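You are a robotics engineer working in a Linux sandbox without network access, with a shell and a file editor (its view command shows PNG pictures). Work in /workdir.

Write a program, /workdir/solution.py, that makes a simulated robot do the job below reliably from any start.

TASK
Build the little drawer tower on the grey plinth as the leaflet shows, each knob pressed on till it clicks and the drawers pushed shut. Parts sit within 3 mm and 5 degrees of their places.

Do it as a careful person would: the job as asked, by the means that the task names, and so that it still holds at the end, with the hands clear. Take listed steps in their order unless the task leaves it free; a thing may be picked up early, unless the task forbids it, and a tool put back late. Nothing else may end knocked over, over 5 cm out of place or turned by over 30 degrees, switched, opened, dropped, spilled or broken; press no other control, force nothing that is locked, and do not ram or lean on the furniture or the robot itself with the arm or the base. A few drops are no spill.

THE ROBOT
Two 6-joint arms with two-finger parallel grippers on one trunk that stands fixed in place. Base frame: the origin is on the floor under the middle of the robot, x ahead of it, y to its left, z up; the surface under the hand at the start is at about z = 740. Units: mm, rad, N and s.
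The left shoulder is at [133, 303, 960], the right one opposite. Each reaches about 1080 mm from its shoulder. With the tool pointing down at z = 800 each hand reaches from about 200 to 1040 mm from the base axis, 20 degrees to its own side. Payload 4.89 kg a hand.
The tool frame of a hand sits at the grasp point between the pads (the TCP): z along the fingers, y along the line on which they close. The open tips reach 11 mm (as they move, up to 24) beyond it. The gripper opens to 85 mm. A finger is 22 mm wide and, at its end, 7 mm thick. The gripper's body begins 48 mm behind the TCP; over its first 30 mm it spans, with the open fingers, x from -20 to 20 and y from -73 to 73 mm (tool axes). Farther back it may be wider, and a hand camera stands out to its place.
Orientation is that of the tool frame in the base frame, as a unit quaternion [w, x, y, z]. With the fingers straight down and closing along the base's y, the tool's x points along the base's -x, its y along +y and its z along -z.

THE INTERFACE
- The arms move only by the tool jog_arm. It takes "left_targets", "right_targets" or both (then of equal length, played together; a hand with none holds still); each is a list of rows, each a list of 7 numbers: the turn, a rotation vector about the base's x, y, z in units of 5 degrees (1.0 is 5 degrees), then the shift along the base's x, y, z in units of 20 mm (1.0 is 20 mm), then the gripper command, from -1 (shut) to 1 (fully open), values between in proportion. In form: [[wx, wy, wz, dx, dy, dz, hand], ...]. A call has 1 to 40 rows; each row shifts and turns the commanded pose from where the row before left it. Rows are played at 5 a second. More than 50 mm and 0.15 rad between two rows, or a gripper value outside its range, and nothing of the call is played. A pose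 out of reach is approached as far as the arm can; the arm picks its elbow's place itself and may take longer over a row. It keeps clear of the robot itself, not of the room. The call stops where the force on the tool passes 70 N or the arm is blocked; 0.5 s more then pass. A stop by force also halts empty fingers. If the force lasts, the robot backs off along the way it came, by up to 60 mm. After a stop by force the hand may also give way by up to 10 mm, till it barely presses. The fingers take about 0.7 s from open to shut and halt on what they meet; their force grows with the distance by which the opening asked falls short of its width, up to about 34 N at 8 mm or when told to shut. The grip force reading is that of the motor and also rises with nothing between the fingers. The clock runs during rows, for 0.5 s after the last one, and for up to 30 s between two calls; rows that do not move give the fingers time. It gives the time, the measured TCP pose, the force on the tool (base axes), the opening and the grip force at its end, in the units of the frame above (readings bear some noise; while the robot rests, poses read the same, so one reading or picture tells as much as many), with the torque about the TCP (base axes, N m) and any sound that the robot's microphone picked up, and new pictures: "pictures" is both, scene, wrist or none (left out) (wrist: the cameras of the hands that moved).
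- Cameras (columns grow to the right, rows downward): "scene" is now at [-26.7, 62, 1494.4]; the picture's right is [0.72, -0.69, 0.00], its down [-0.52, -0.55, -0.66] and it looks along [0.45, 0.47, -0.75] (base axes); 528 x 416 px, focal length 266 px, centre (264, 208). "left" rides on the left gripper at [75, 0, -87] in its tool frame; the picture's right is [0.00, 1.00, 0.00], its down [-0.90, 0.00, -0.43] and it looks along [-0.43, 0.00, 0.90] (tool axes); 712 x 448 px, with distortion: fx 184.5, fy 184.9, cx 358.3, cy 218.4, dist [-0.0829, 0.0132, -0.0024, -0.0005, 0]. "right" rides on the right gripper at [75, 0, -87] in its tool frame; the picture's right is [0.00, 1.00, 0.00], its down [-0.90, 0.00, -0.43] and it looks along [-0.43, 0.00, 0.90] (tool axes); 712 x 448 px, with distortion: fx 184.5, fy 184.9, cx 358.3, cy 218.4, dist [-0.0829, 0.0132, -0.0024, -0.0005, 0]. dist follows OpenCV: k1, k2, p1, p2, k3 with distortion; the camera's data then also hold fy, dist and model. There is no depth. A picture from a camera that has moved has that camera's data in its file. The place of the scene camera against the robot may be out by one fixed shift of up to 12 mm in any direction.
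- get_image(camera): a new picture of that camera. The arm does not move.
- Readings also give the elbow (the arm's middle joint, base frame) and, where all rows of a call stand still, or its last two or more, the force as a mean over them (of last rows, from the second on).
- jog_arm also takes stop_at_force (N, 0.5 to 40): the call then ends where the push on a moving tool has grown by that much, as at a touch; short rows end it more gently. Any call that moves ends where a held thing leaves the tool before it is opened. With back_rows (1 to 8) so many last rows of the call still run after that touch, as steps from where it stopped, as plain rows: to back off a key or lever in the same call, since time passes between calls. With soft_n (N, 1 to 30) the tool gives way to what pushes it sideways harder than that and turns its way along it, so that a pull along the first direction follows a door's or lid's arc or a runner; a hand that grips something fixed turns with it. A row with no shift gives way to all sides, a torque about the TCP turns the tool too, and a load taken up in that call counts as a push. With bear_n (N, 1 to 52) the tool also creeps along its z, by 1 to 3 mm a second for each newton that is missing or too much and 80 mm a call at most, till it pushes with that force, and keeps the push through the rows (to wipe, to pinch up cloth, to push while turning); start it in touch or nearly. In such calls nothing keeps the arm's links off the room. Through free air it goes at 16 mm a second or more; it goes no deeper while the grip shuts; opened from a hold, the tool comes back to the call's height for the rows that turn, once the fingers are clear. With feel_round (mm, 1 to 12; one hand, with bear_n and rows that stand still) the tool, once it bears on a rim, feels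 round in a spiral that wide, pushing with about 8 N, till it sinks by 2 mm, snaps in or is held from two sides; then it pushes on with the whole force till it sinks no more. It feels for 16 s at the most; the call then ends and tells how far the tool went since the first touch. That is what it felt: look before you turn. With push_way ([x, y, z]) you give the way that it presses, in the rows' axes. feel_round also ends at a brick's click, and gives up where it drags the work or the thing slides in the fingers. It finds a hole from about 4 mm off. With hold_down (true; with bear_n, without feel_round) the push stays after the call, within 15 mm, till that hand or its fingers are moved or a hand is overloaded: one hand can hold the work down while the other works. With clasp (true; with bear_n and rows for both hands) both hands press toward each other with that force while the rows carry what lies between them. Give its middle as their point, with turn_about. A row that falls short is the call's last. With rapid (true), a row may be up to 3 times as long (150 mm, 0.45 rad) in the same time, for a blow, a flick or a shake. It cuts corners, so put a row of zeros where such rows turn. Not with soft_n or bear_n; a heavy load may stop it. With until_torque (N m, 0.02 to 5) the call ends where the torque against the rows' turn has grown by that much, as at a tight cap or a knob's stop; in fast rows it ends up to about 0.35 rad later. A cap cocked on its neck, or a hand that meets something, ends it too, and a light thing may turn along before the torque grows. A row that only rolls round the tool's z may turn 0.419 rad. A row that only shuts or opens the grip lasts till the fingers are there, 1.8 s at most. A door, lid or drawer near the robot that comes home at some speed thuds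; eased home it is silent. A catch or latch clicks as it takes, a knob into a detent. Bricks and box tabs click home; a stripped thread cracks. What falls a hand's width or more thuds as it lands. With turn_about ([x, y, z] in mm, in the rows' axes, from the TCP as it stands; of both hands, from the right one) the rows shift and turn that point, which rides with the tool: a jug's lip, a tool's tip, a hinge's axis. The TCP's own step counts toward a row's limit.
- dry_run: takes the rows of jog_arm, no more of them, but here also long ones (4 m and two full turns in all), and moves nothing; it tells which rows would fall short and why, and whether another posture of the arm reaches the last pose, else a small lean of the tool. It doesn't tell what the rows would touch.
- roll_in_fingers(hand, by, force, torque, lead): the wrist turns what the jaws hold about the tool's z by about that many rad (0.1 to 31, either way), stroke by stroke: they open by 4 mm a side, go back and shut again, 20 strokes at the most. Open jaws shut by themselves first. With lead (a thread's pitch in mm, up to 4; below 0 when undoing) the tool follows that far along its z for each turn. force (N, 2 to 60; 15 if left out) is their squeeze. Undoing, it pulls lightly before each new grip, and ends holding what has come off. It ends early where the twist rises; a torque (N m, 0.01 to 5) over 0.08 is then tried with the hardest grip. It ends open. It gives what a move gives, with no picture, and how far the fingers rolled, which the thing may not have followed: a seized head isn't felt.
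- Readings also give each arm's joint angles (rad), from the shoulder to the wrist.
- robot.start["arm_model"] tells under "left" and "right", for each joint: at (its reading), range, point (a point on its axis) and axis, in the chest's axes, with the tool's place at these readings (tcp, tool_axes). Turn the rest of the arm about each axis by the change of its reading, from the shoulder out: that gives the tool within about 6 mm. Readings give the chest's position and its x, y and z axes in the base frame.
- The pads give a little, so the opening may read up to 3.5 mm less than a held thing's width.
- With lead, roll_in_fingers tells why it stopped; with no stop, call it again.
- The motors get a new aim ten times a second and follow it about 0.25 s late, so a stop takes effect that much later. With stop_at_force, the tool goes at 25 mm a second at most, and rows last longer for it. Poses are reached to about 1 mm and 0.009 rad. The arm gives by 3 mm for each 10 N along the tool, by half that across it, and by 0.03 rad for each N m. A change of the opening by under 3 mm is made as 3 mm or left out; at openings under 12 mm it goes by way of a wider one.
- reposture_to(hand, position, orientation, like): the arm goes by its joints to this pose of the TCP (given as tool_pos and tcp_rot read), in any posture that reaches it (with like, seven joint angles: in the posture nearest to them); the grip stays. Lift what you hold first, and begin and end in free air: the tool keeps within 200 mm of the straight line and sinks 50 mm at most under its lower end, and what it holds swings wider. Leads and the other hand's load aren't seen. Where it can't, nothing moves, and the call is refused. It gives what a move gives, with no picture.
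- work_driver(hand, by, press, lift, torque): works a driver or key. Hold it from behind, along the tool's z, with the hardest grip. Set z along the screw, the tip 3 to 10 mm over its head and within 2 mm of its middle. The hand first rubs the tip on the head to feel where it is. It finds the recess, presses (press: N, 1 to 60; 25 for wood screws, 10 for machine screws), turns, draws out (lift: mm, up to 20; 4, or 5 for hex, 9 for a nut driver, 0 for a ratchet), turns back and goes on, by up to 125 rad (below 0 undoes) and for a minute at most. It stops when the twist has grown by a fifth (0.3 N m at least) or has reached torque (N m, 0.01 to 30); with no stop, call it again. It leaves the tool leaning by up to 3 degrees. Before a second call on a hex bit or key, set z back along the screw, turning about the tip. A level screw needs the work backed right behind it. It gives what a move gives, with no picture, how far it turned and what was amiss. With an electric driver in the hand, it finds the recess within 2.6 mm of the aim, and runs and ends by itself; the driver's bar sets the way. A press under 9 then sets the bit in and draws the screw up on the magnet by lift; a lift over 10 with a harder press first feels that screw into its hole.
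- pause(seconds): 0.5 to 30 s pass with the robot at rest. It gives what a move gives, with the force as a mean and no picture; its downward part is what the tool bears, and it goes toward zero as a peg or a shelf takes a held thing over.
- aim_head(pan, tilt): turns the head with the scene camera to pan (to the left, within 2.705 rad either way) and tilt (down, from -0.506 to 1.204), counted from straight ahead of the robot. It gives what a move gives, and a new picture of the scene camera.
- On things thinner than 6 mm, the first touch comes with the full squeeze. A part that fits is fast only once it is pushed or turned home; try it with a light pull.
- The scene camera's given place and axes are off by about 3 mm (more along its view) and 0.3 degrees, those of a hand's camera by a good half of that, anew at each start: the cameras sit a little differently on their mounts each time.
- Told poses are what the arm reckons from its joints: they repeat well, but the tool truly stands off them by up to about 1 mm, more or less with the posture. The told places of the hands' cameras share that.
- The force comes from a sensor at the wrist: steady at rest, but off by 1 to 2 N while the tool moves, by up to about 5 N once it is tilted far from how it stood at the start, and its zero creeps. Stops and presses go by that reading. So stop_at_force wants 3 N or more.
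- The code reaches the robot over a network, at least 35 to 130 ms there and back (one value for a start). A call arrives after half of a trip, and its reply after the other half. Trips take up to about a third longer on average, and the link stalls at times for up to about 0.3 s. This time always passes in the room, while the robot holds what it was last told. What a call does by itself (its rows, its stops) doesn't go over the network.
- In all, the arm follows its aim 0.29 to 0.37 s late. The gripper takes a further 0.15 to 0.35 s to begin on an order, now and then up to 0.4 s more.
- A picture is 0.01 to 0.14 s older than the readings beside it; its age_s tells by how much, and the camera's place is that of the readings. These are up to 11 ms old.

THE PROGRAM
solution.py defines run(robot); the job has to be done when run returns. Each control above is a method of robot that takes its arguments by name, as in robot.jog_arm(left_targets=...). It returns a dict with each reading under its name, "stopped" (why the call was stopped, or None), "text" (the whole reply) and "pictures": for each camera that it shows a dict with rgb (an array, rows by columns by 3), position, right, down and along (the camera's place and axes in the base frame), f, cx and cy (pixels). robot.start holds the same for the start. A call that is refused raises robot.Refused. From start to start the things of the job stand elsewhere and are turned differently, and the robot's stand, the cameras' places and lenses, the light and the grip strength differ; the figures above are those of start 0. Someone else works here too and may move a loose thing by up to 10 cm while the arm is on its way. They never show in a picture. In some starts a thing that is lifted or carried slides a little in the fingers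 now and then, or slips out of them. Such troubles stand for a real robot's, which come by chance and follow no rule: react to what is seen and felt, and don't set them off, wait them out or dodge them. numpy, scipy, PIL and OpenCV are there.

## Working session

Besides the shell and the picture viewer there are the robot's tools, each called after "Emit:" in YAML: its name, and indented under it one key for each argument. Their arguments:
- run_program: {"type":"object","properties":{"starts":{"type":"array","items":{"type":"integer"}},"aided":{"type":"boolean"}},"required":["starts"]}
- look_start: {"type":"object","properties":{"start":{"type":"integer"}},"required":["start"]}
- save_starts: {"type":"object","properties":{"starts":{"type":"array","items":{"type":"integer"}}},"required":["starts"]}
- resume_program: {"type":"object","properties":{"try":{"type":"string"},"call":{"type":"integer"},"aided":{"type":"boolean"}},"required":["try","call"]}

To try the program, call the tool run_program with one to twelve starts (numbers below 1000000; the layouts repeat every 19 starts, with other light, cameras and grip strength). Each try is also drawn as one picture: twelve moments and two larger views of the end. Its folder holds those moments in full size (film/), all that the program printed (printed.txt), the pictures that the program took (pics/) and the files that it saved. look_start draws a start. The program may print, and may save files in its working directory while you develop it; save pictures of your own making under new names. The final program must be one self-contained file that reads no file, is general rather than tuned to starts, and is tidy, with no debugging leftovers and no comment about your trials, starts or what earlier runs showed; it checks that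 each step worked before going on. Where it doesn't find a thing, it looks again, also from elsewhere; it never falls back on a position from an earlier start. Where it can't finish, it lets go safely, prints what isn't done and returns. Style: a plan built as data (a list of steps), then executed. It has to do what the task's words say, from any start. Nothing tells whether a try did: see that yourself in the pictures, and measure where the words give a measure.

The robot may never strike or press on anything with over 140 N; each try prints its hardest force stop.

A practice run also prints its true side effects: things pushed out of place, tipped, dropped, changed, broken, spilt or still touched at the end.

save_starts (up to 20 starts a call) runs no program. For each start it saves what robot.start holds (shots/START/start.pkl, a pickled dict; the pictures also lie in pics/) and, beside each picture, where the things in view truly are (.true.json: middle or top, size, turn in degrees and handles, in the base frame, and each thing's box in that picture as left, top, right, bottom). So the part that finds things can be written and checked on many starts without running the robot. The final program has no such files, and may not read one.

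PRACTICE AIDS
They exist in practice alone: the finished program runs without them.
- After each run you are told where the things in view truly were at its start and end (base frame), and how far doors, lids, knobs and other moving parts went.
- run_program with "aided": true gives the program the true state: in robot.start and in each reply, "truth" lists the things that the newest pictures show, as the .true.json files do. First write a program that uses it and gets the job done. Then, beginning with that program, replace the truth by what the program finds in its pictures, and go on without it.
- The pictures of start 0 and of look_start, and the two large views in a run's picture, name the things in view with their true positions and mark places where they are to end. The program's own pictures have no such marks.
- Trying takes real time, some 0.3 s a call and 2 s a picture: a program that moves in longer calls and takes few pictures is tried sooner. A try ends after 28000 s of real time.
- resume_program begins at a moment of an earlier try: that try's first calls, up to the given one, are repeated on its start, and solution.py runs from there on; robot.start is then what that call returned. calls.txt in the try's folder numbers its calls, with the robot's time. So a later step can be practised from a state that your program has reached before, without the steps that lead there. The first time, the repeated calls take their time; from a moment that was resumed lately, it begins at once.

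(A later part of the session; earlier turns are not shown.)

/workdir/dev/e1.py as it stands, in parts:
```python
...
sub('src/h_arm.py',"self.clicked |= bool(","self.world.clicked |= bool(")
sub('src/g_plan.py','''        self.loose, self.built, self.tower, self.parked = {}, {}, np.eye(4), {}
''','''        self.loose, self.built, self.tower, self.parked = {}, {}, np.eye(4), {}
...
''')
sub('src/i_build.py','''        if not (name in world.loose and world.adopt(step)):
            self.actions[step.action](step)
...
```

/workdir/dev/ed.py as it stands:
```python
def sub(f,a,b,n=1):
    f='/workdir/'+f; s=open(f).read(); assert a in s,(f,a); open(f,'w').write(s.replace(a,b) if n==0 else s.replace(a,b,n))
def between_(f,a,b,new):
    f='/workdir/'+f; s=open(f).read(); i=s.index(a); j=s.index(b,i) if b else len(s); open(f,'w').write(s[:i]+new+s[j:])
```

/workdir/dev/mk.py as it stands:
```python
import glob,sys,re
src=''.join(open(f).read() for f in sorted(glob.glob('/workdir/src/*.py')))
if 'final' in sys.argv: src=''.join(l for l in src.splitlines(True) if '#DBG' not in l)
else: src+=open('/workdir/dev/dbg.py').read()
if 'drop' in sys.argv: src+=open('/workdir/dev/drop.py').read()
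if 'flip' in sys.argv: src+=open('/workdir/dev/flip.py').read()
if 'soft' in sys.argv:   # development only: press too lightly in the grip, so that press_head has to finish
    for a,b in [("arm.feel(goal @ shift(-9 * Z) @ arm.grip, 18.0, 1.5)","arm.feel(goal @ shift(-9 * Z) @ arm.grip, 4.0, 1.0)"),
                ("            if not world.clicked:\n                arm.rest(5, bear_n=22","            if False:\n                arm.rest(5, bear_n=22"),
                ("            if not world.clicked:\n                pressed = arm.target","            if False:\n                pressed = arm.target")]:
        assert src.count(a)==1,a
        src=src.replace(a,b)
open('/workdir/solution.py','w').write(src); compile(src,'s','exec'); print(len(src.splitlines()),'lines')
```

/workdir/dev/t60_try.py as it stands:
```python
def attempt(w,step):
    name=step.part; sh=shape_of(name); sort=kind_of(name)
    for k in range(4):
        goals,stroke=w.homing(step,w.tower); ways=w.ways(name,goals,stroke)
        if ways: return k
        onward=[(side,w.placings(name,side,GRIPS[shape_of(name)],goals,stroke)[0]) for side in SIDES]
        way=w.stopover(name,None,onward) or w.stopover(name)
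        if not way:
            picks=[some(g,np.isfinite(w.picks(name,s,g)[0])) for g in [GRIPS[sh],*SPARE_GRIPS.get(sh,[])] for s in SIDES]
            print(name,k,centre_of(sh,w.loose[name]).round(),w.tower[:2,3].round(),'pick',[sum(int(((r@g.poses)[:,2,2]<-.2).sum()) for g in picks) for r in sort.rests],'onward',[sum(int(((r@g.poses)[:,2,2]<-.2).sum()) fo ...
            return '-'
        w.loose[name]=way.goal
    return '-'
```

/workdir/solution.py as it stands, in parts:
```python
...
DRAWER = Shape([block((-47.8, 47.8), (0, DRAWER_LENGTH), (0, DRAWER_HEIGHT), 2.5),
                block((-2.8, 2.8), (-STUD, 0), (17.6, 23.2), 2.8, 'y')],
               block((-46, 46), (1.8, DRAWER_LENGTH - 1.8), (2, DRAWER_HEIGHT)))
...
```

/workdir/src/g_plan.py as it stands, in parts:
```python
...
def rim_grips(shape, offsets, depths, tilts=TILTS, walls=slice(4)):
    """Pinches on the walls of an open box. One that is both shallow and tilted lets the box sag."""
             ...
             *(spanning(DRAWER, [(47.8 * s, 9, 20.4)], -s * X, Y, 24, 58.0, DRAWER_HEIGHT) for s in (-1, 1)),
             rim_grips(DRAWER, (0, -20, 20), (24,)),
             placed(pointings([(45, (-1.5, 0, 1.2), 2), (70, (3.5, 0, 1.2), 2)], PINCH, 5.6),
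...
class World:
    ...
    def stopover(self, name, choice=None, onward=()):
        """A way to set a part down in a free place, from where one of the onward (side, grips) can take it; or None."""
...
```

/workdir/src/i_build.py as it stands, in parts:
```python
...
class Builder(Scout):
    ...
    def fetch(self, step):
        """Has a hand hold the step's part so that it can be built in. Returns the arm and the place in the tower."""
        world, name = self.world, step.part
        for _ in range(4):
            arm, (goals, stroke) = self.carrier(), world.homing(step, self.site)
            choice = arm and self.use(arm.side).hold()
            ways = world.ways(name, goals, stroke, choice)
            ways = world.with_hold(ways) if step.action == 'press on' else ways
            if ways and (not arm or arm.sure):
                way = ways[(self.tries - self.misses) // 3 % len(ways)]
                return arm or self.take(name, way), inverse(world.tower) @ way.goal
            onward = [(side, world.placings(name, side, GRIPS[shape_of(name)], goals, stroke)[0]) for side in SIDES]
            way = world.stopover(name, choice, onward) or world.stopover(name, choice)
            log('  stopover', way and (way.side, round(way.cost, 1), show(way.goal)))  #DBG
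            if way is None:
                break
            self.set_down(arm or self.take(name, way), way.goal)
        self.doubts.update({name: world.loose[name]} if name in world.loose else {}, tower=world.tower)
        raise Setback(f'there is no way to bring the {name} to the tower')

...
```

Emit:
run_program:
  starts: [1,9,8,12]
  aided: true

```text
start 1: the program ran to its end; ended at 931 s after 395 calls; force stops 0; side effects: none; picture: runs/037_start1/film.png
truly, at the start (base frame, mm): grey plinth middle [533.0, 166.0, 748.0], turned 139.0 degrees; tower frame middle [434.0, 372.0, 770.0], turned -91.0 degrees; little pink drawer middle [440.0, -15.0, 803.0], turned -90.0 degrees; tower frame middle [436.0, 524.0, 770.0], turned -91.0 degrees; little teal drawer middle [525.0, -15.0, 803.0], turned -90.0 degrees; tower frame middle [586.0, 370.0, 770.0], turned -91.0 degrees; little purple drawer middle [355.0, -15.0, 803.0], turned -90.0 degrees; tower top middle [588.0, 522.0, 757.0], turned -91.0 degrees; drawer knob middle [370.0, -120.0, 752.0], turned 90.0 degrees; drawer knob middle [533.0, -102.0, 752.0], turned -23.0 degrees; drawer knob middle [494.0, -174.0, 750.0], turned -33.0 degrees; drawer tray middle [440.0, -55.0, 745.0], turned -90.0 degrees; frame tray middle [511.0, 447.0, 745.0], turned -91.0 degrees; leaflet middle [886.0, 99.0, 873.0], turned -101.0 degrees
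truly, at the end (base frame, mm): grey plinth middle [532.0, 163.0, 748.0], turned 140.0 degrees; tower frame middle [532.0, 163.0, 822.0], turned 140.0 degrees; little pink drawer middle [534.0, 166.0, 773.0], turned 140.0 degrees; tower frame middle [532.0, 163.0, 868.0], turned 140.0 degrees; little teal drawer middle [534.0, 166.0, 819.0], turned 140.0 degrees; tower frame middle [532.0, 163.0, 776.0], turned 140.0 degrees; little purple drawer middle [534.0, 166.0, 865.0], turned 140.0 degrees; tower top middle [532.0, 163.0, 901.0], turned -40.0 degrees; drawer knob middle [574.0, 214.0, 773.0], turned -40.0 degrees; drawer knob middle [574.0, 214.0, 819.0], turned 140.0 degrees; drawer knob middle [574.0, 215.0, 865.0], turned 140.0 degrees

start 9: the program ran to its end; ended at 900 s after 392 calls; force stops 0; side effects: none; picture: runs/037_start9/film.png
truly, at the start (base frame, mm): grey plinth middle [587.0, 512.0, 748.0], turned 138.0 degrees; tower frame middle [422.0, 728.0, 770.0], turned -92.0 degrees; little pink drawer middle [490.0, 335.0, 803.0], turned -90.0 degrees; tower frame middle [428.0, 880.0, 770.0], turned -92.0 degrees; little teal drawer middle [659.0, 228.0, 799.0], turned -99.0 degrees; tower frame middle [574.0, 722.0, 770.0], turned -92.0 degrees; little purple drawer middle [405.0, 335.0, 803.0], turned -90.0 degrees; tower top middle [580.0, 873.0, 757.0], turned -92.0 degrees; drawer knob middle [420.0, 230.0, 752.0], turned 90.0 degrees; drawer knob middle [543.0, 152.0, 748.0], turned -16.0 degrees; drawer knob middle [525.0, 209.0, 752.0], turned -54.0 degrees; frame tray middle [501.0, 801.0, 745.0], turned -92.0 degrees; drawer tray middle [490.0, 295.0, 745.0], turned -90.0 degrees
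truly, at the end (base frame, mm): grey plinth middle [547.0, 510.0, 748.0], turned 163.0 degrees; tower frame middle [547.0, 509.0, 822.0], turned 163.0 degrees; little pink drawer middle [548.0, 513.0, 773.0], turned 163.0 degrees; tower frame middle [547.0, 508.0, 868.0], turned 163.0 degrees; little teal drawer middle [548.0, 512.0, 819.0], turned 163.0 degrees; tower frame middle [547.0, 509.0, 776.0], turned 163.0 degrees; little purple drawer middle [547.0, 512.0, 865.0], turned 163.0 degrees; tower top middle [546.0, 508.0, 901.0], turned -17.0 degrees; drawer knob middle [567.0, 572.0, 819.0], turned -17.0 degrees; drawer knob middle [566.0, 573.0, 773.0], turned -17.0 degrees; drawer knob middle [566.0, 572.0, 865.0], turned 163.0 degrees

start 8: the program ran to its end; ended at 930 s after 398 calls; force stops 0; side effects: none; picture: runs/037_start8/film.png
truly, at the start (base frame, mm): grey plinth middle [814.0, -10.0, 748.0], turned 110.0 degrees; tower frame middle [888.0, 206.0, 770.0], turned -132.0 degrees; little pink drawer middle [654.0, -110.0, 803.0], turned -135.0 degrees; tower frame middle [990.0, 319.0, 770.0], turned -132.0 degrees; little teal drawer middle [714.0, -170.0, 803.0], turned -135.0 degrees; tower frame middle [1001.0, 104.0, 770.0], turned -132.0 degrees; little purple drawer middle [594.0, -49.0, 803.0], turned -135.0 degrees; tower top middle [1103.0, 217.0, 757.0], turned -132.0 degrees; drawer knob middle [530.0, -134.0, 752.0], turned 45.0 degrees; drawer knob middle [521.0, -213.0, 748.0], turned 24.0 degrees; drawer knob middle [573.0, -193.0, 752.0], turned 154.0 degrees; drawer tray middle [626.0, -138.0, 745.0], turned -135.0 degrees; frame tray middle [995.0, 211.0, 745.0], turned -132.0 degrees
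truly, at the end (base frame, mm): grey plinth middle [820.0, -14.0, 748.0], turned 39.0 degrees; tower frame middle [821.0, -14.0, 776.0], turned -141.0 degrees; little pink drawer middle [818.0, -12.0, 773.0], turned -141.0 degrees; tower frame middle [821.0, -15.0, 822.0], turned -141.0 degrees; little teal drawer middle [819.0, -12.0, 819.0], turned -141.0 degrees; tower frame middle [821.0, -15.0, 868.0], turned -141.0 degrees; little purple drawer middle [819.0, -12.0, 865.0], turned -141.0 degrees; tower top middle [821.0, -15.0, 901.0], turned -141.0 degrees; drawer knob middle [780.0, 37.0, 819.0], turned -141.0 degrees; drawer knob middle [779.0, 37.0, 865.0], turned -141.0 degrees; drawer knob middle [779.0, 38.0, 773.0], turned 39.0 degrees

start 12: the program ran to its end; ended at 1147 s after 476 calls; force stops 0; side effects: none; picture: runs/037_start12/film.png
truly, at the start (base frame, mm): grey plinth middle [868.0, 97.0, 748.0], turned -28.0 degrees; tower frame middle [877.0, 364.0, 770.0], turned -137.0 degrees; little pink drawer middle [676.0, 17.0, 803.0], turned -136.0 degrees; tower frame middle [989.0, 467.0, 770.0], turned -137.0 degrees; little teal drawer middle [735.0, -44.0, 803.0], turned -136.0 degrees; tower frame middle [979.0, 252.0, 770.0], turned -137.0 degrees; little purple drawer middle [618.0, 79.0, 803.0], turned -136.0 degrees; tower top middle [1091.0, 355.0, 757.0], turned -137.0 degrees; drawer knob middle [552.0, -4.0, 752.0], turned 44.0 degrees; drawer knob middle [620.0, -33.0, 752.0], turned 89.0 degrees; drawer knob middle [612.0, -117.0, 753.0], turned 153.0 degrees; drawer tray middle [647.0, -10.0, 745.0], turned -136.0 degrees; frame tray middle [984.0, 360.0, 745.0], turned -137.0 degrees
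truly, at the end (base frame, mm): grey plinth middle [874.0, 101.0, 748.0], turned -41.0 degrees; tower frame middle [874.0, 101.0, 776.0], turned -41.0 degrees; little pink drawer middle [871.0, 99.0, 773.0], turned -41.0 degrees; tower frame middle [874.0, 102.0, 868.0], turned -41.0 degrees; little teal drawer middle [872.0, 99.0, 819.0], turned -41.0 degrees; tower frame middle [874.0, 102.0, 822.0], turned -41.0 degrees; little purple drawer middle [872.0, 100.0, 865.0], turned -41.0 degrees; tower top middle [874.0, 102.0, 901.0], turned 139.0 degrees
```

```bash
cd /workdir; for s in 1 9 8 12; do echo == $s; grep "FLIP\|SETBACK\|refound\|stopover\|ends" runs/037_start$s/log.txt | cut -c1-150 | sed -E 's/np.float64//g' | grep -v "did not go into\|is not shut"; grep -c "heard.*\(snap\|click\)" runs/037_start$s/log.txt; done
```

```text
== 1
FLIP frame 2 2 (630.3 -10.9 803.0|-31.3 86.0 31.3)
SETBACK 73 the fingers did not get hold of the frame 2
  refound frame 2 (430.9 443.8 744.6|-0.2 0.3 -84.6) [true off [ 0.1 -0.2  1.1] yaw 0.4]
FLIP top 2 (680.9 37.9 803.9|-31.3 86.0 31.3)
FLIP top 4 (651.1 6.5 766.5|0.0 180.0 0.0)
  refound top (650.5 6.9 766.5|180.0 0.2 -0.5) [true off [-0.6 -0.1  0.3] yaw 0.1]
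  stopover ('right', (2.2), '(362.0 196.6 803.9|-31.3 86.0 31.3)')
FLIP teal drawer 3 (671.5 138.1 787.8|104.1 -37.9 104.1)
   ends [[0.0, 0.09, 0.0, 0.08], [0.0, 0.0, -0.07, 0.0]]
  refound teal drawer (673.3 137.7 786.8|103.9 -38.3 103.6) [true off [ 0.7  0.6 -1.2] yaw -158.7]
  stopover ('left', (1.7), '(453.0 344.5 856.0|-90.0 0.0 0.0)')
FLIP purple drawer 0 (467.8 11.9 744.0|0.0 0.0 160.0)
SETBACK 266 the fingers did not get hold of the purple drawer
  refound purple drawer (334.6 -15.3 856.4|-69.3 68.9 -69.4) [true off [ 0.2 -0.4  1. ] yaw 0.1]
3
== 9
FLIP top 2 (432.8 801.8 807.9|90.7 52.4 -90.7)
FLIP top 4 (706.1 390.4 766.5|115.7 137.9 0.0)
  refound top (704.3 390.6 766.6|-116.0 -137.6 0.1) [true off [-1.8 -0.4  0.4] yaw 179.8]
  stopover ('left', (3.8), '(436.8 743.6 807.9|-104.1 37.9 104.1)')
FLIP teal drawer 3 (385.7 571.3 787.8|116.4 -20.5 116.4)
   ends [[-0.01, 0.0, 0.1, 0.17], [0.0, -0.09, 0.0, 0.0]]
  refound teal drawer (385.7 573.1 786.9|116.0 -20.0 116.2) [true off [-0.2  0.8 -0.5] yaw -75.1]
  stopover ('left', (1.7), '(693.5 408.8 852.0|-37.9 104.1 -104.1)')
FLIP purple drawer 0 (654.5 379.6 740.0|0.0 0.0 -80.0)
SETBACK 271 the fingers did not get hold of the purple drawer
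  refound purple drawer (384.3 335.0 856.5|-69.4 69.3 -69.2) [true off [-0.3 -0.1  1. ] yaw 0.0]
3
== 8
SETBACK 81 the frame 1 does not lie right in the fingers
  stopover ('left', (0.9), '(933.6 229.8 744.0|-0.0 -0.0 -120.0)')
FLIP top 2 None
FLIP top 4 None
SETBACK 107 the top is not where it was
  refound top (1102.2 217.2 743.9|-0.2 -0.8 48.5) [true off [-1.   0.2  0.2] yaw -179.5]
SETBACK 131 the top does not lie right in the fingers
  stopover ('left', (0.7), '(934.1 189.8 744.0|0.0 0.0 40.0)')
FLIP teal drawer 3 (913.7 116.6 791.8|-90.7 -52.4 -90.7)
   ends [[0.0, 0.1, -0.07, 0.11], [0.0, 0.0, 0.0, 0.0]]
  refound teal drawer (912.9 117.0 789.5|-89.4 -53.3 -90.3) [true off [-1.3  1.7 -2.1] yaw -45.4]
  stopover ('left', (1.8), '(914.4 193.9 856.0|-64.3 -76.6 76.6)')
FLIP purple drawer 0 (640.0 -86.6 744.0|-0.0 -0.0 -160.0)
   ends [[0.01, 0.0, 0.07, 0.06], [0.0, -0.05, 0.0, 0.0]]
  refound purple drawer (640.4 -87.4 740.0|-0.1 0.0 -159.8) [true off [ 0.5  0.3 -3.6] yaw 0.2]
SETBACK 328 the knob 1 is not in its place
  refound knob 1 (782.5 31.2 772.3|-94.2 44.8 99.0) [true off [ 0.4  0.4 -0.3] yaw 91.2]
3
== 12
FLIP frame 2 2 None
FLIP top 2 (779.4 249.1 803.9|-31.3 86.0 31.3)
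FLIP top 4 (949.6 297.6 770.5|61.6 169.1 0.0)
  refound top (949.2 298.2 771.3|-60.9 -168.6 -0.3) [true off [-0.9  0.3  1. ] yaw 0.3]
  stopover ('left', (3.6), '(780.2 206.0 803.9|-46.7 80.9 46.7)')
SETBACK 145 the fingers did not get hold of the top
  refound top (783.2 209.6 804.0|-49.0 80.4 48.6) [true off [ 0.3  0.4 -0. ] yaw 3.7]
SETBACK 159 the fingers did not get hold of the top
  refound top (783.2 209.3 804.0|-49.0 80.6 48.5) [true off [ 0.2  0.1 -0.2] yaw 5.8]
SETBACK 177 the top does not lie right in the fingers
  stopover ('left', (0.7), '(948.2 296.5 744.0|0.0 0.0 140.0)')
FLIP teal drawer 3 (749.6 201.7 787.8|-15.7 -89.0 -15.7)
   ends [[-0.05, 0.0, 0.0, 0.0, -0.02, 0.0, 0.0], [0.0, 0.0, -0.09, 0.0, 0.0, -0.08, -0.11]]
  refound teal drawer (749.4 202.0 788.1|-16.4 -89.2 -15.6) [true off [-0.5  0.3 -0.4] yaw 118.5]
  refound pink drawer (662.1 33.3 856.6|-40.9 101.9 -102.0) [true off [-0.1  1.4  1.1] yaw -0.6]
  stopover ('left', (2.0), '(725.2 205.8 852.0|-80.9 -46.7 46.7)')
SETBACK 260 the teal drawer does not lie right in the fingers
  stopover ('left', (1.7), '(808.6 259.1 852.0|-64.3 -76.6 76.6)')
FLIP purple drawer 0 (704.7 195.5 740.0|0.0 0.0 -60.0)
   ends [[0.03, 0.0, 0.08, 0.19], [0.0, 0.0, 0.0, 0.0]]
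  refound purple drawer (706.4 196.0 739.1|0.1 1.8 -60.5) [true off [ 0.6 -0.5 -1.2] yaw -0.5]
3
```

```bash
cd /workdir; grep -h -B5 "did not get hold" runs/037_start*/log.txt | cut -c1-170; grep -B8 -A3 "knob 1 is not in its place" runs/037_start8/log.txt | cut -c1-170; grep -c "did not go into" runs/037_start*/log.txt
```

```text
STEP stack frame 2 2 frame 1 # 68
FLIP frame 2 2 (630.3 -10.9 803.0|-31.3 86.0 31.3)
  take frame 2 left 2.69 grip (12.9 57.5 48.2|173.9 0.0 46.6) # 68
   sharpen frame 2 0.84 77 change (-0.3 0.1 -0.4|-0.1 0.2 -0.1) [true off [ 0.1 -0.4  0.6] yaw 0.1]
      #72 stopped in row 4 (left hand): force's li | 
SETBACK 73 the fingers did not get hold of the frame 2
--
STEP slide in purple drawer 2 top # 257
FLIP purple drawer 0 (467.8 11.9 744.0|0.0 0.0 160.0)
  take purple drawer right 0.51 grip (6.3 0.9 43.0|178.5 0.0 -23.5) # 258
   sharpen purple drawer 0.68 68 change (-0.4 1.2 -0.8|0.3 -0.2 -0.0) [true off [-0.6  0.1  0.5] yaw 0.2]
   width 8.0 at (0.4 3.5 -0.1|-0.6 -0.2 0.3)
SETBACK 266 the fingers did not get hold of the purple drawer
--
      #135 stopped in row 12 (left hand): force's l | 
  take top left 0.83 grip (6.3 -59.6 41.2|178.5 0.0 -23.5) # 137
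   sharpen top 0.46 78 change (0.2 -1.2 2.6|-2.9 0.1 -0.2) [true off [ 1.   1.  -0.3] yaw 51.3]
   width 2.8 at (-0.4 0.5 0.4|-0.0 0.0 -0.1)
   in hand top 0.35 [0.37, 0.36, 0.36] 70 off (-0.2 -0.0 0.9|0.1 -0.1 -0.0) w 2.8
SETBACK 145 the fingers did not get hold of the top
--
  refound top (783.2 209.6 804.0|-49.0 80.4 48.6) [true off [ 0.3  0.4 -0. ] yaw 3.7]
  take top left 0.63 grip (6.3 -59.6 41.2|178.5 0.0 -23.5) # 151
   sharpen top 0.60 81 change (0.1 0.2 -0.2|0.5 -0.5 -0.0) [true off [0.1 0.2 0. ] yaw 170.8]
   width 2.8 at (-0.0 0.0 -0.3|-0.2 -0.1 -0.1)
   in hand top 0.37 [0.39, 0.41, 0.4] 70 off (0.5 -0.0 0.2|0.0 0.2 -0.1) w 2.8
SETBACK 159 the fingers did not get hold of the top
--
STEP slide in purple drawer 2 top # 262
FLIP purple drawer 0 (654.5 379.6 740.0|0.0 0.0 -80.0)
  take purple drawer left 0.58 grip (6.3 0.9 43.0|178.5 0.0 -23.5) # 262
   sharpen purple drawer 0.65 69 change (-0.3 0.1 -0.6|0.2 -1.3 0.2) [true off [-0.6  0.7  1.1] yaw 1.4]
   width 8.1 at (0.5 3.0 0.8|-0.5 -0.4 -0.1)
SETBACK 271 the fingers did not get hold of the purple drawer
   pressed (0.9 -0.3 3.1|-0.0 -0.6 0.1) [-1.3  0.7  0. ] True
   tower 0.61 0.61 89 change (-0.4 1.0 -0.8|-0.0 -0.0 -0.3)  [true off [ 0.1 -1.1 -1.2] yaw 179.6]
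   check knob 1 0.32 7 (-0.3 0.5 0.2|-0.1 0.0 -0.0)
   colour 0.85
   vantage -0.67 [ 0. 55.  0.  0.] # 326
   tower 0.57 0.57 111 change (0.4 -0.4 0.6|-0.0 -0.0 0.1)  [true off [-0.5 -1.  -0.6] yaw 179.7]
   check knob 1 0.37 9 (0.2 -0.0 0.5|-0.0 0.2 -0.0)
   colour 0.91
SETBACK 328 the knob 1 is not in its place
   find tower 0.59 0.59 (-0.6 0.4 -0.7|-0.2 0.1 -0.0) (-0.6 0.4 -0.7|-0.2 0.1 -0.0)
   found knob 1 0.55 [777.  37. 773.] [-1.    0.    0.05]
  refound knob 1 (782.5 31.2 772.3|-94.2 44.8 99.0) [true off [ 0.4  0.4 -0.3] yaw 91.2]
runs/037_start1/log.txt:0
runs/037_start12/log.txt:2
runs/037_start8/log.txt:0
runs/037_start9/log.txt:2
```

```bash
cd /workdir/dev; python - <<'EOF'
from ed import *
sub('src/g_plan.py','rim_grips(DRAWER, (0, -20, 20), (24,)),','rim_grips(DRAWER, (0, -20, 20), (17,)),')
EOF
cd ..; python dev/mk.py final; awk 'length>120' solution.py; python dev/unused.py; diff -r dev/src_bak_035 src | grep '^[<>]' | cut -c1-140
```

```text
2136 lines
unused def run
unused in evidence {'layer'}
>     def smooth(self):
>         return cv2.GaussianBlur(self.rgb, (0, 0), 0.8)
> 
>     @functools.cached_property
<         return cv2.cvtColor(cv2.GaussianBlur(self.rgb, (0, 0), 0.8), cv2.COLOR_RGB2HSV)
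>         return cv2.cvtColor(self.smooth, cv2.COLOR_RGB2HSV)
<     'top': kind(TOP, grey, 180, 0.45, BOX_RESTS[::4], (90,)),
>     'top': kind(TOP, grey, 180, 0.45, BOX_RESTS[::2], (90,)),
> OVERTURNED, REVERSED = shift(DRAWER_HEIGHT * Z) @ turn(Y, 180), shift(DRAWER_LENGTH * Y) @ turn(Z, 180)   # of a drawer
< def lacks_stud(T, view):
<     """Whether a near view shows a plain face where the stud of a drawer that lies at this pose should be."""
<     level = np.log(view.rgb.sum(-1) + 60)
<     relief = np.abs(cv2.GaussianBlur(level, (0, 0), 1.3) - cv2.GaussianBlur(level, (0, 0), 3))
<     spots = carry(T, grid(range(-5, 6), (-5, -3, -1), range(16, 26)))
<     return (T[2, 1] > -0.7 and view.in_sight(spots, [(DRAWER, T)]).mean() > 0.3
<             and view.sample(view.project(spots), relief).max() < 0.04)
> def lying(T):
>     """Whether a drawer at this pose does not stand on its back, so that its two ends can be mistaken."""
>     return T[2, 1] > -0.7
> 
> 
> def studdedness(T, views, others):
>     """Above zero where the pictures show a stud on a drawer that lies at this pose; below, where its place is plain."""
>     spots = carry(T, grid(range(-3, 4), (-6, -4, -2), range(18, 24)) + np.outer((0, -9, 9), X)[:, None])
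>     votes = 0.0
>     for view in views:
>         shown = spots[:, view.in_sight(spots[1:], [(DRAWER, T), *others]).all(0)]
>         if shown.size > 0.3 * spots.size:
>             stud, left, right = np.log(view.sample(view.project(shown), view.smooth) + 20)
>             relief = np.percentile(np.sqrt(np.maximum(np.mean((stud - left) * (stud - right), -1), 0)), 90)
>             votes += (min(relief, 0.15) - 0.06) * (300 / np.linalg.norm(view.eye - T[:3, 3])) ** 2
>     return votes
<         flipped = T @ shift(shape.middle) @ turn(Y, 180) @ shift(-shape.middle)
<         return max(T, flipped, key=lambda each: hollowness(each, views, neighbours(shape, T, things)))
>         others = neighbours(shape, T, things)
>         T = max(T, T @ OVERTURNED, key=lambda each: hollowness(each, views, others))
>         return max(T, T @ REVERSED, key=lambda each: studdedness(each, views, others)) if lying(T) else T
<     """Grips across the whole thickness of a part, at some spots on it."""
>     """Grips across the whole thickness of a part, or of a rib on it, at some spots."""
<     DRAWER: [spanning(DRAWER, grid((-39, 39), [0], [DRAWER_HEIGHT / 2]), Y, X, 24, 58.0, DRAWER_HEIGHT),
<              rim_grips(DRAWER, (0, -20, 20), (24,)),
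<              placed(pointings([(45, (-1.5, 0, 1.2), 2)], PINCH, 5.6), aim(-Y, np.array([Z, -Z]), (0, 0, 20.4)))],
>     FRAME: [spanning(FRAME, grid([51.7 * s], (0, -20, 20), [22.8]), -s * X, Y, 24, 66.0, 45.7) for s in (-1, 1)],
>     TOP: [spanning(TOP, grid((0, -20, 20), (-57.2, 57.2), [0]), Z, X, 9.5, PINCH, 2.5),
>           spanning(TOP, [(-63.9, 0, 18.5)], X, Y, 22, 44.0, 16.0)],
>     DRAWER: [spanning(DRAWER, grid((-39, 39), [0], [20.4]), Y, X, 24, 58.0, DRAWER_HEIGHT),
>              *(spanning(DRAWER, [(47.8 * s, 9, 20.4)], -s * X, Y, 24, 58.0, DRAWER_HEIGHT) for s in (-1, 1)),
>              rim_grips(DRAWER, (0, -20, 20), (17,)),
>              placed(pointings([(45, (-1.5, 0, 1.2), 2), (70, (3.5, 0, 1.2), 2)], PINCH, 5.6),
>                     aim(-Y, np.array([Z, -Z]), (0, 0, 20.4)))],
> def downward(choice, rest):
>     """Of (side, grips) pairs, those grips that point downward when the part rests like this."""
>     return [(side, some(grips, (rest @ grips.poses)[:, 2, 2] < -0.2)) for side, grips in choice]
> 
> 
<     def stopover(self, name, near, onward=None, choice=None):
>     def stopover(self, name, choice=None, onward=()):
<         sort = kind_of(name)
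<         if not choice:
<             kinds = [GRIPS[sort.shape], *SPARE_GRIPS.get(sort.shape, [])]
<             choice = [(side, some(grips, np.isfinite(self.picks(name, side, grips)[0])))
<                       for grips in kinds for side in SIDES]
>         sort, near = kind_of(name), self.tower[:3, 3]
>         choice = choice or [(side, some(grips, np.isfinite(self.picks(name, side, grips)[0])))
>                             for grips in (GRIPS[sort.shape], *SPARE_GRIPS[sort.shape]) for side in SIDES]
<             usable = [(side, some(grips, (rest @ grips.poses)[:, 2, 2] < -0.2)) for side, grips in choice]
>             usable = downward(choice, rest)
<             for side, grips in onward or ():
<                 grips = some(grips, (rest @ grips.poses)[:, 2, 2] < -0.2)
>             for side, grips in downward(onward, rest):
>             self.rise(arm)
>     def rise(self, arm):
>         """Takes a hand that may be hemmed in gently up to where it has room."""
>         above = shift(np.outer((50, 100, 150), Z)) @ arm.target
>         free = np.isfinite(strain(arm.side, above[:, None], arm.width, self.obstacles(arm)))
>         free &= above[:, 2, 3] < OVERHEAD
>         if free.any():
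>             arm.feel(above[free.argmax()], 5.0)
> 
<     def glance(self, point, distance, earlier):
<         """A picture of the point from above, or from as near to that as can be, unlike the earlier ones."""
<         tilts, azimuths, rolls = grid((0, 17, 34), range(0, 360, 45), range(0, 360, 45)).T
>     def glance(self, point, distance, earlier, line=0 * X):
>         """A picture of the point, or of a place near it, unlike the earlier ones: from above or aslant along a line."""
>         tilts, azimuths, rolls = grid((45,) if line.any() else (0, 17, 34), range(0, 360, 45), range(0, 360, 45)).T
>         worth = 10 * np.abs(rays @ line) - tilts / 60 - sameness
<             costs = strain(side, tools[:, None], arm.width, obstacles) + sameness + tilts / 60 + self.whim(len(tools))
>             costs = strain(side, tools[:, None], arm.width, obstacles) - worth + self.whim(len(tools))
<             self.find(astray, views, place[:3, 3], 170 + 10 * self.tries, 300, 0, hints)
>             views = self.find(astray, views, place[:3, 3], 170 + 10 * self.tries, 300, 0, hints)
>         for name in astray:
>             if name in DRAWERS and name not in doubts and lying(T := world.loose[name]):
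>                 views += self.glance(centre_of(DRAWER, T), 220, [], T[:3, 1])
>                 log('   ends', [[round(float(studdedness(P, [v], [])), 2) for v in views] for P in (T, T @ REVERSED)])  #DBG
>                 world.loose[name] = right_way_round(kind_of(name), T, views, world.things([name]))
<         if shape is DRAWER and lacks_stud(found.pose, view):
<             world.loose[name] = found.pose @ shift(DRAWER_LENGTH * Y) @ turn(Z, 180)
>         if shape is DRAWER and lying(found.pose) and studdedness(found.pose, [view], others) < -0.06:
>             world.loose[name] = found.pose @ REVERSED
<             way = self.tries % 2 == 0 and self.world.stopover(arm.part, self.world.tower[:3, 3], choice=arm.hold())
>             way = self.tries % 2 == 0 and self.world.stopover(arm.part, arm.hold())
<             way = world.stopover(name, world.tower[:3, 3], onward, choice)
>             way = world.stopover(name, choice, onward) or world.stopover(name, choice)
```

```bash
cd /workdir/dev; python - <<'EOF'
from ed import *
sub('src/i_build.py','''            way = world.stopover(name, choice, onward) or world.stopover(name, choice)
''','''            placeable = any(len(grips.poses) for _, grips in onward)
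            way = placeable and (world.stopover(name, choice, onward) or world.stopover(name, choice))
''')
sub('src/i_build.py','''            if way is None:
                break
            self.set_down''','''            if not way:
                break
            self.set_down''')
EOF
cd ..; grep -h -B7 -A8 "no way to bring" runs/0{29,30,33,34}_*/log.txt | cut -c1-150; python dev/mk.py; cp -r src dev/src_bak_038
```

```text
   still there? top 0.42 (0.9 -1.1 -1.1|-1.8 -0.5 -0.0)
   found frame 3 0.61 [938. 294. 770.] [ 0. -0.  1.]
   found frame 3 0.68 [939. 293. 764.] [ 0.   -0.01 -1.  ]
   found top 0.46 [1101.  229.  757.] [ 0.   -0.02  1.  ]
  refound frame 3 (938.7 293.3 790.3|66.8 -167.0 0.8) 
  refound top (1101.2 229.0 743.5|-1.0 -0.8 45.0) 
  stopover None
SETBACK 94 there is no way to bring the frame 3 to the tower
   still there? top 0.54 (-0.4 0.7 0.8|0.6 0.4 -0.0)
   found frame 3 0.62 [938. 294. 770.] [ 0. -0.  1.]
  refound frame 3 (937.9 293.8 743.7|-0.4 0.1 -136.4) 
   find tower 0.57 0.57 (-0.3 0.6 0.2|-0.1 0.1 -0.6) (-0.3 0.7 0.3|0.0 0.1 -0.6)
   still there? pink drawer 0.55 (-0.4 -0.5 0.4|-0.3 0.0 0.2)
  take frame 3 left 0.06 grip (50.2 -5.9 47.9|-119.3 119.3 15.7) # 106
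   sharpen frame 3 0.66 92 change (0.2 -0.3 -0.1|0.2 0.2 0.1) 
   width 2.8 at (0.0 0.5 -0.4|-0.1 0.0 0.0)
2207 lines
```

Emit:
run_program:
  starts: [232,233,234,235,236,237,238,239]

```text
start 232: the program ran to its end; ended at 653 s after 286 calls; force stops 0; side effects: none; picture: runs/038_start232/film.png
truly, at the start (base frame, mm): grey plinth middle [479.0, 545.0, 748.0], turned 61.0 degrees; tower frame middle [443.0, 743.0, 770.0], turned -90.0 degrees; little pink drawer middle [490.0, 342.0, 803.0], turned -78.0 degrees; tower frame middle [443.0, 895.0, 770.0], turned -90.0 degrees; little teal drawer middle [573.0, 361.0, 803.0], turned -78.0 degrees; tower frame middle [595.0, 743.0, 770.0], turned -90.0 degrees; little purple drawer middle [407.0, 324.0, 803.0], turned -78.0 degrees; tower top middle [595.0, 895.0, 757.0], turned -90.0 degrees; drawer knob middle [444.0, 225.0, 752.0], turned 102.0 degrees; drawer knob middle [507.0, 263.0, 752.0], turned -62.0 degrees; drawer knob middle [539.0, 217.0, 752.0], turned 82.0 degrees; frame tray middle [519.0, 819.0, 745.0], turned -90.0 degrees; drawer tray middle [499.0, 303.0, 745.0], turned -78.0 degrees
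truly, at the end (base frame, mm): grey plinth middle [483.0, 503.0, 748.0], turned 37.0 degrees; tower frame middle [483.0, 502.0, 822.0], turned -143.0 degrees; little pink drawer middle [480.0, 505.0, 773.0], turned -143.0 degrees; tower frame middle [483.0, 502.0, 868.0], turned -143.0 degrees; little teal drawer middle [481.0, 506.0, 819.0], turned -143.0 degrees; tower frame middle [483.0, 503.0, 776.0], turned -143.0 degrees; little purple drawer middle [480.0, 504.0, 865.0], turned -143.0 degrees; tower top middle [483.0, 502.0, 901.0], turned 37.0 degrees; drawer knob middle [443.0, 555.0, 865.0], turned 37.0 degrees; drawer knob middle [442.0, 556.0, 773.0], turned -143.0 degrees; drawer knob middle [443.0, 556.0, 819.0], turned 37.0 degrees

start 233: the program ran to its end; ended at 4819 s after 2522 calls; force stops 0; side effects: none; picture: runs/038_start233/film.png
truly, at the start (base frame, mm): grey plinth middle [443.0, 584.0, 748.0], turned 124.0 degrees; tower frame middle [369.0, 778.0, 770.0], turned -92.0 degrees; little pink drawer middle [447.0, 385.0, 803.0], turned -88.0 degrees; tower frame middle [374.0, 930.0, 770.0], turned -92.0 degrees; little teal drawer middle [532.0, 387.0, 803.0], turned -88.0 degrees; tower frame middle [521.0, 774.0, 770.0], turned -92.0 degrees; little purple drawer middle [362.0, 382.0, 803.0], turned -88.0 degrees; tower top middle [526.0, 926.0, 757.0], turned -92.0 degrees; drawer knob middle [380.0, 278.0, 752.0], turned 92.0 degrees; drawer knob middle [474.0, 291.0, 752.0], turned -63.0 degrees; drawer knob middle [539.0, 248.0, 753.0], turned 156.0 degrees; drawer tray middle [448.0, 345.0, 745.0], turned -88.0 degrees; frame tray middle [447.0, 852.0, 745.0], turned -92.0 degrees
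truly, at the end (base frame, mm): grey plinth middle [567.0, 632.0, 748.0], turned 176.0 degrees; tower frame middle [567.0, 633.0, 822.0], turned -4.0 degrees; little pink drawer middle [568.0, 629.0, 773.0], turned -4.0 degrees; tower frame middle [567.0, 633.0, 868.0], turned -4.0 degrees; little teal drawer middle [568.0, 629.0, 819.0], turned -4.0 degrees; tower frame middle [567.0, 633.0, 776.0], turned -4.0 degrees; little purple drawer middle [568.0, 630.0, 865.0], turned -4.0 degrees; tower top middle [568.0, 634.0, 901.0], turned 176.0 degrees; drawer knob middle [563.0, 566.0, 773.0], turned -4.0 degrees
Not done: press on the knob 2, as there is no way to bring the knob 2 to the tower.
Not done: press on the knob 3, as there is no way to bring the knob 3 to the tower.

start 234: the program ran to its end; ended at 658 s after 282 calls; force stops 0; side effects: none; picture: runs/038_start234/film.png
truly, at the start (base frame, mm): grey plinth middle [789.0, 158.0, 748.0], turned -84.0 degrees; tower frame middle [911.0, 333.0, 770.0], turned -135.0 degrees; little pink drawer middle [654.0, 32.0, 803.0], turned -135.0 degrees; tower frame middle [1019.0, 440.0, 770.0], turned -135.0 degrees; little teal drawer middle [714.0, -28.0, 803.0], turned -135.0 degrees; tower frame middle [1018.0, 225.0, 770.0], turned -135.0 degrees; little purple drawer middle [594.0, 92.0, 803.0], turned -135.0 degrees; tower top middle [1126.0, 333.0, 757.0], turned -135.0 degrees; drawer knob middle [530.0, 7.0, 752.0], turned 45.0 degrees; drawer knob middle [518.0, -78.0, 748.0], turned 49.0 degrees; drawer knob middle [566.0, -51.0, 752.0], turned -119.0 degrees; drawer tray middle [626.0, 3.0, 745.0], turned -135.0 degrees; leaflet middle [968.0, -172.0, 873.0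], turned -120.0 degrees
truly, at the end (base frame, mm): grey plinth middle [794.0, 197.0, 748.0], turned -108.0 degrees; tower frame middle [794.0, 197.0, 776.0], turned -108.0 degrees; little pink drawer middle [791.0, 198.0, 773.0], turned -108.0 degrees; tower frame middle [795.0, 196.0, 868.0], turned -108.0 degrees; little teal drawer middle [792.0, 198.0, 819.0], turned -108.0 degrees; tower frame middle [795.0, 196.0, 822.0], turned -108.0 degrees; little purple drawer middle [792.0, 198.0, 865.0], turned -108.0 degrees; tower top middle [794.0, 197.0, 901.0], turned -108.0 degrees

start 235: the program ran to its end; ended at 667 s after 290 calls; force stops 0; side effects: none; picture: runs/038_start235/film.png
truly, at the start (base frame, mm): grey plinth middle [830.0, 126.0, 748.0], turned 129.0 degrees; tower frame middle [861.0, 344.0, 770.0], turned -137.0 degrees; little pink drawer middle [662.0, 0.0, 803.0], turned -135.0 degrees; tower frame middle [971.0, 448.0, 770.0], turned -137.0 degrees; little teal drawer middle [711.0, -85.0, 803.0], turned -117.0 degrees; tower frame middle [965.0, 234.0, 770.0], turned -137.0 degrees; little purple drawer middle [602.0, 60.0, 803.0], turned -135.0 degrees; tower top middle [1076.0, 338.0, 757.0], turned -137.0 degrees; drawer knob middle [539.0, -24.0, 752.0], turned 45.0 degrees; drawer knob middle [559.0, -60.0, 752.0], turned 104.0 degrees; drawer knob middle [469.0, -111.0, 748.0], turned 122.0 degrees; drawer tray middle [634.0, -28.0, 745.0], turned -135.0 degrees; frame tray middle [968.0, 341.0, 745.0], turned -137.0 degrees; leaflet middle [903.0, -185.0, 873.0], turned -138.0 degrees
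truly, at the end (base frame, mm): grey plinth middle [833.0, 89.0, 748.0], turned 152.0 degrees; tower frame middle [834.0, 89.0, 776.0], turned -28.0 degrees; little pink drawer middle [831.0, 86.0, 773.0], turned -28.0 degrees; tower frame middle [834.0, 90.0, 868.0], turned -28.0 degrees; little teal drawer middle [832.0, 86.0, 819.0], turned -28.0 degrees; tower frame middle [834.0, 90.0, 822.0], turned -28.0 degrees; little purple drawer middle [833.0, 87.0, 865.0], turned -28.0 degrees; tower top middle [834.0, 90.0, 901.0], turned 152.0 degrees

start 236: the program ran to its end; ended at 786 s after 346 calls; force stops 0; side effects: none; picture: runs/038_start236/film.png
truly, at the start (base frame, mm): grey plinth middle [814.0, -10.0, 748.0], turned 110.0 degrees; tower frame middle [888.0, 205.0, 770.0], turned -132.0 degrees; little pink drawer middle [654.0, -110.0, 803.0], turned -135.0 degrees; tower frame middle [990.0, 318.0, 770.0], turned -132.0 degrees; little teal drawer middle [714.0, -170.0, 803.0], turned -135.0 degrees; tower frame middle [1001.0, 104.0, 770.0], turned -132.0 degrees; little purple drawer middle [594.0, -50.0, 803.0], turned -135.0 degrees; tower top middle [1103.0, 217.0, 757.0], turned -132.0 degrees; drawer knob middle [530.0, -134.0, 752.0], turned 45.0 degrees; drawer knob middle [521.0, -214.0, 748.0], turned 24.0 degrees; drawer knob middle [573.0, -193.0, 752.0], turned 154.0 degrees; drawer tray middle [626.0, -138.0, 745.0], turned -135.0 degrees
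truly, at the end (base frame, mm): grey plinth middle [821.0, -15.0, 748.0], turned 39.0 degrees; tower frame middle [821.0, -16.0, 776.0], turned -141.0 degrees; little pink drawer middle [819.0, -13.0, 773.0], turned -141.0 degrees; tower frame middle [822.0, -16.0, 822.0], turned -141.0 degrees; little teal drawer middle [820.0, -13.0, 819.0], turned -142.0 degrees; tower frame middle [822.0, -16.0, 868.0], turned -141.0 degrees; little purple drawer middle [820.0, -13.0, 865.0], turned -141.0 degrees; tower top middle [821.0, -16.0, 901.0], turned -141.0 degrees; drawer knob middle [780.0, 37.0, 819.0], turned -142.0 degrees; drawer knob middle [780.0, 37.0, 773.0], turned -141.0 degrees; drawer knob middle [780.0, 36.0, 865.0], turned 39.0 degrees

start 237: the program ran to its end; ended at 660 s after 286 calls; force stops 0; side effects: none; picture: runs/038_start237/film.png
truly, at the start (base frame, mm): grey plinth middle [587.0, 512.0, 748.0], turned 138.0 degrees; tower frame middle [422.0, 728.0, 770.0], turned -92.0 degrees; little pink drawer middle [490.0, 335.0, 803.0], turned -90.0 degrees; tower frame middle [428.0, 880.0, 770.0], turned -92.0 degrees; little teal drawer middle [659.0, 228.0, 799.0], turned -99.0 degrees; tower frame middle [574.0, 722.0, 770.0], turned -92.0 degrees; little purple drawer middle [405.0, 335.0, 803.0], turned -90.0 degrees; tower top middle [580.0, 873.0, 757.0], turned -92.0 degrees; drawer knob middle [420.0, 230.0, 752.0], turned 90.0 degrees; drawer knob middle [543.0, 152.0, 748.0], turned -16.0 degrees; drawer knob middle [525.0, 209.0, 752.0], turned -54.0 degrees; frame tray middle [501.0, 801.0, 745.0], turned -92.0 degrees; drawer tray middle [490.0, 295.0, 745.0], turned -90.0 degrees
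truly, at the end (base frame, mm): grey plinth middle [587.0, 467.0, 748.0], turned 176.0 degrees; tower frame middle [587.0, 466.0, 822.0], turned 176.0 degrees; little pink drawer middle [586.0, 470.0, 773.0], turned 176.0 degrees; tower frame middle [587.0, 466.0, 868.0], turned 176.0 degrees; little teal drawer middle [587.0, 470.0, 819.0], turned 176.0 degrees; tower frame middle [587.0, 467.0, 776.0], turned 176.0 degrees; little purple drawer middle [587.0, 470.0, 865.0], turned 176.0 degrees; tower top middle [587.0, 466.0, 901.0], turned 176.0 degrees; drawer knob middle [591.0, 533.0, 773.0], turned -4.0 degrees; drawer knob middle [592.0, 533.0, 819.0], turned -4.0 degrees; drawer knob middle [592.0, 532.0, 865.0], turned 176.0 degrees

start 238: the program ran to its end; ended at 765 s after 346 calls; force stops 0; side effects: none; picture: runs/038_start238/film.png
truly, at the start (base frame, mm): grey plinth middle [799.0, 64.0, 748.0], turned -126.0 degrees; tower frame middle [851.0, 265.0, 770.0], turned -135.0 degrees; little pink drawer middle [665.0, -72.0, 803.0], turned -144.0 degrees; tower frame middle [958.0, 372.0, 770.0], turned -135.0 degrees; little teal drawer middle [715.0, -141.0, 803.0], turned -144.0 degrees; tower frame middle [958.0, 157.0, 770.0], turned -135.0 degrees; little purple drawer middle [616.0, -3.0, 803.0], turned -144.0 degrees; tower top middle [1066.0, 265.0, 757.0], turned -135.0 degrees; drawer knob middle [539.0, -76.0, 752.0], turned 36.0 degrees; drawer knob middle [513.0, -213.0, 748.0], turned 33.0 degrees; drawer knob middle [610.0, -144.0, 752.0], turned 118.0 degrees; drawer tray middle [633.0, -95.0, 745.0], turned -144.0 degrees
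truly, at the end (base frame, mm): grey plinth middle [808.0, 59.0, 748.0], turned -124.0 degrees; tower frame middle [809.0, 59.0, 776.0], turned -124.0 degrees; little pink drawer middle [806.0, 61.0, 773.0], turned -124.0 degrees; tower frame middle [809.0, 59.0, 822.0], turned -124.0 degrees; little teal drawer middle [806.0, 61.0, 819.0], turned -123.0 degrees; tower frame middle [809.0, 58.0, 868.0], turned -124.0 degrees; little purple drawer middle [806.0, 60.0, 865.0], turned -124.0 degrees; tower top middle [809.0, 59.0, 901.0], turned -124.0 degrees; drawer knob middle [753.0, 95.0, 865.0], turned -124.0 degrees; drawer knob middle [753.0, 96.0, 773.0], turned 56.0 degrees; drawer knob middle [754.0, 96.0, 819.0], turned 57.0 degrees

start 239: the program ran to its end; ended at 636 s after 279 calls; force stops 0; side effects: none; picture: runs/038_start239/film.png
truly, at the start (base frame, mm): grey plinth middle [839.0, -9.0, 748.0], turned 140.0 degrees; tower frame middle [886.0, 230.0, 770.0], turned -135.0 degrees; little pink drawer middle [662.0, -103.0, 803.0], turned -146.0 degrees; tower frame middle [994.0, 337.0, 770.0], turned -135.0 degrees; little teal drawer middle [692.0, -192.0, 803.0], turned 40.0 degrees; tower frame middle [994.0, 122.0, 770.0], turned -135.0 degrees; little purple drawer middle [615.0, -33.0, 803.0], turned -146.0 degrees; tower top middle [1101.0, 230.0, 757.0], turned -135.0 degrees; drawer knob middle [536.0, -104.0, 752.0], turned 34.0 degrees; drawer knob middle [603.0, -168.0, 752.0], turned 72.0 degrees; drawer knob middle [614.0, -220.0, 752.0], turned 34.0 degrees; drawer tray middle [629.0, -125.0, 745.0], turned -146.0 degrees
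truly, at the end (base frame, mm): grey plinth middle [841.0, -10.0, 748.0], turned -148.0 degrees; tower frame middle [842.0, -10.0, 776.0], turned -148.0 degrees; little pink drawer middle [840.0, -7.0, 773.0], turned -149.0 degrees; tower frame middle [842.0, -11.0, 868.0], turned -148.0 degrees; little teal drawer middle [841.0, -7.0, 819.0], turned -148.0 degrees; tower frame middle [842.0, -11.0, 822.0], turned -148.0 degrees; little purple drawer middle [840.0, -8.0, 865.0], turned -149.0 degrees; tower top middle [842.0, -11.0, 901.0], turned -148.0 degrees; drawer knob middle [807.0, 46.0, 773.0], turned -149.0 degrees; drawer knob middle [808.0, 46.0, 819.0], turned -148.0 degrees; drawer knob middle [807.0, 46.0, 865.0], turned -149.0 degrees
```

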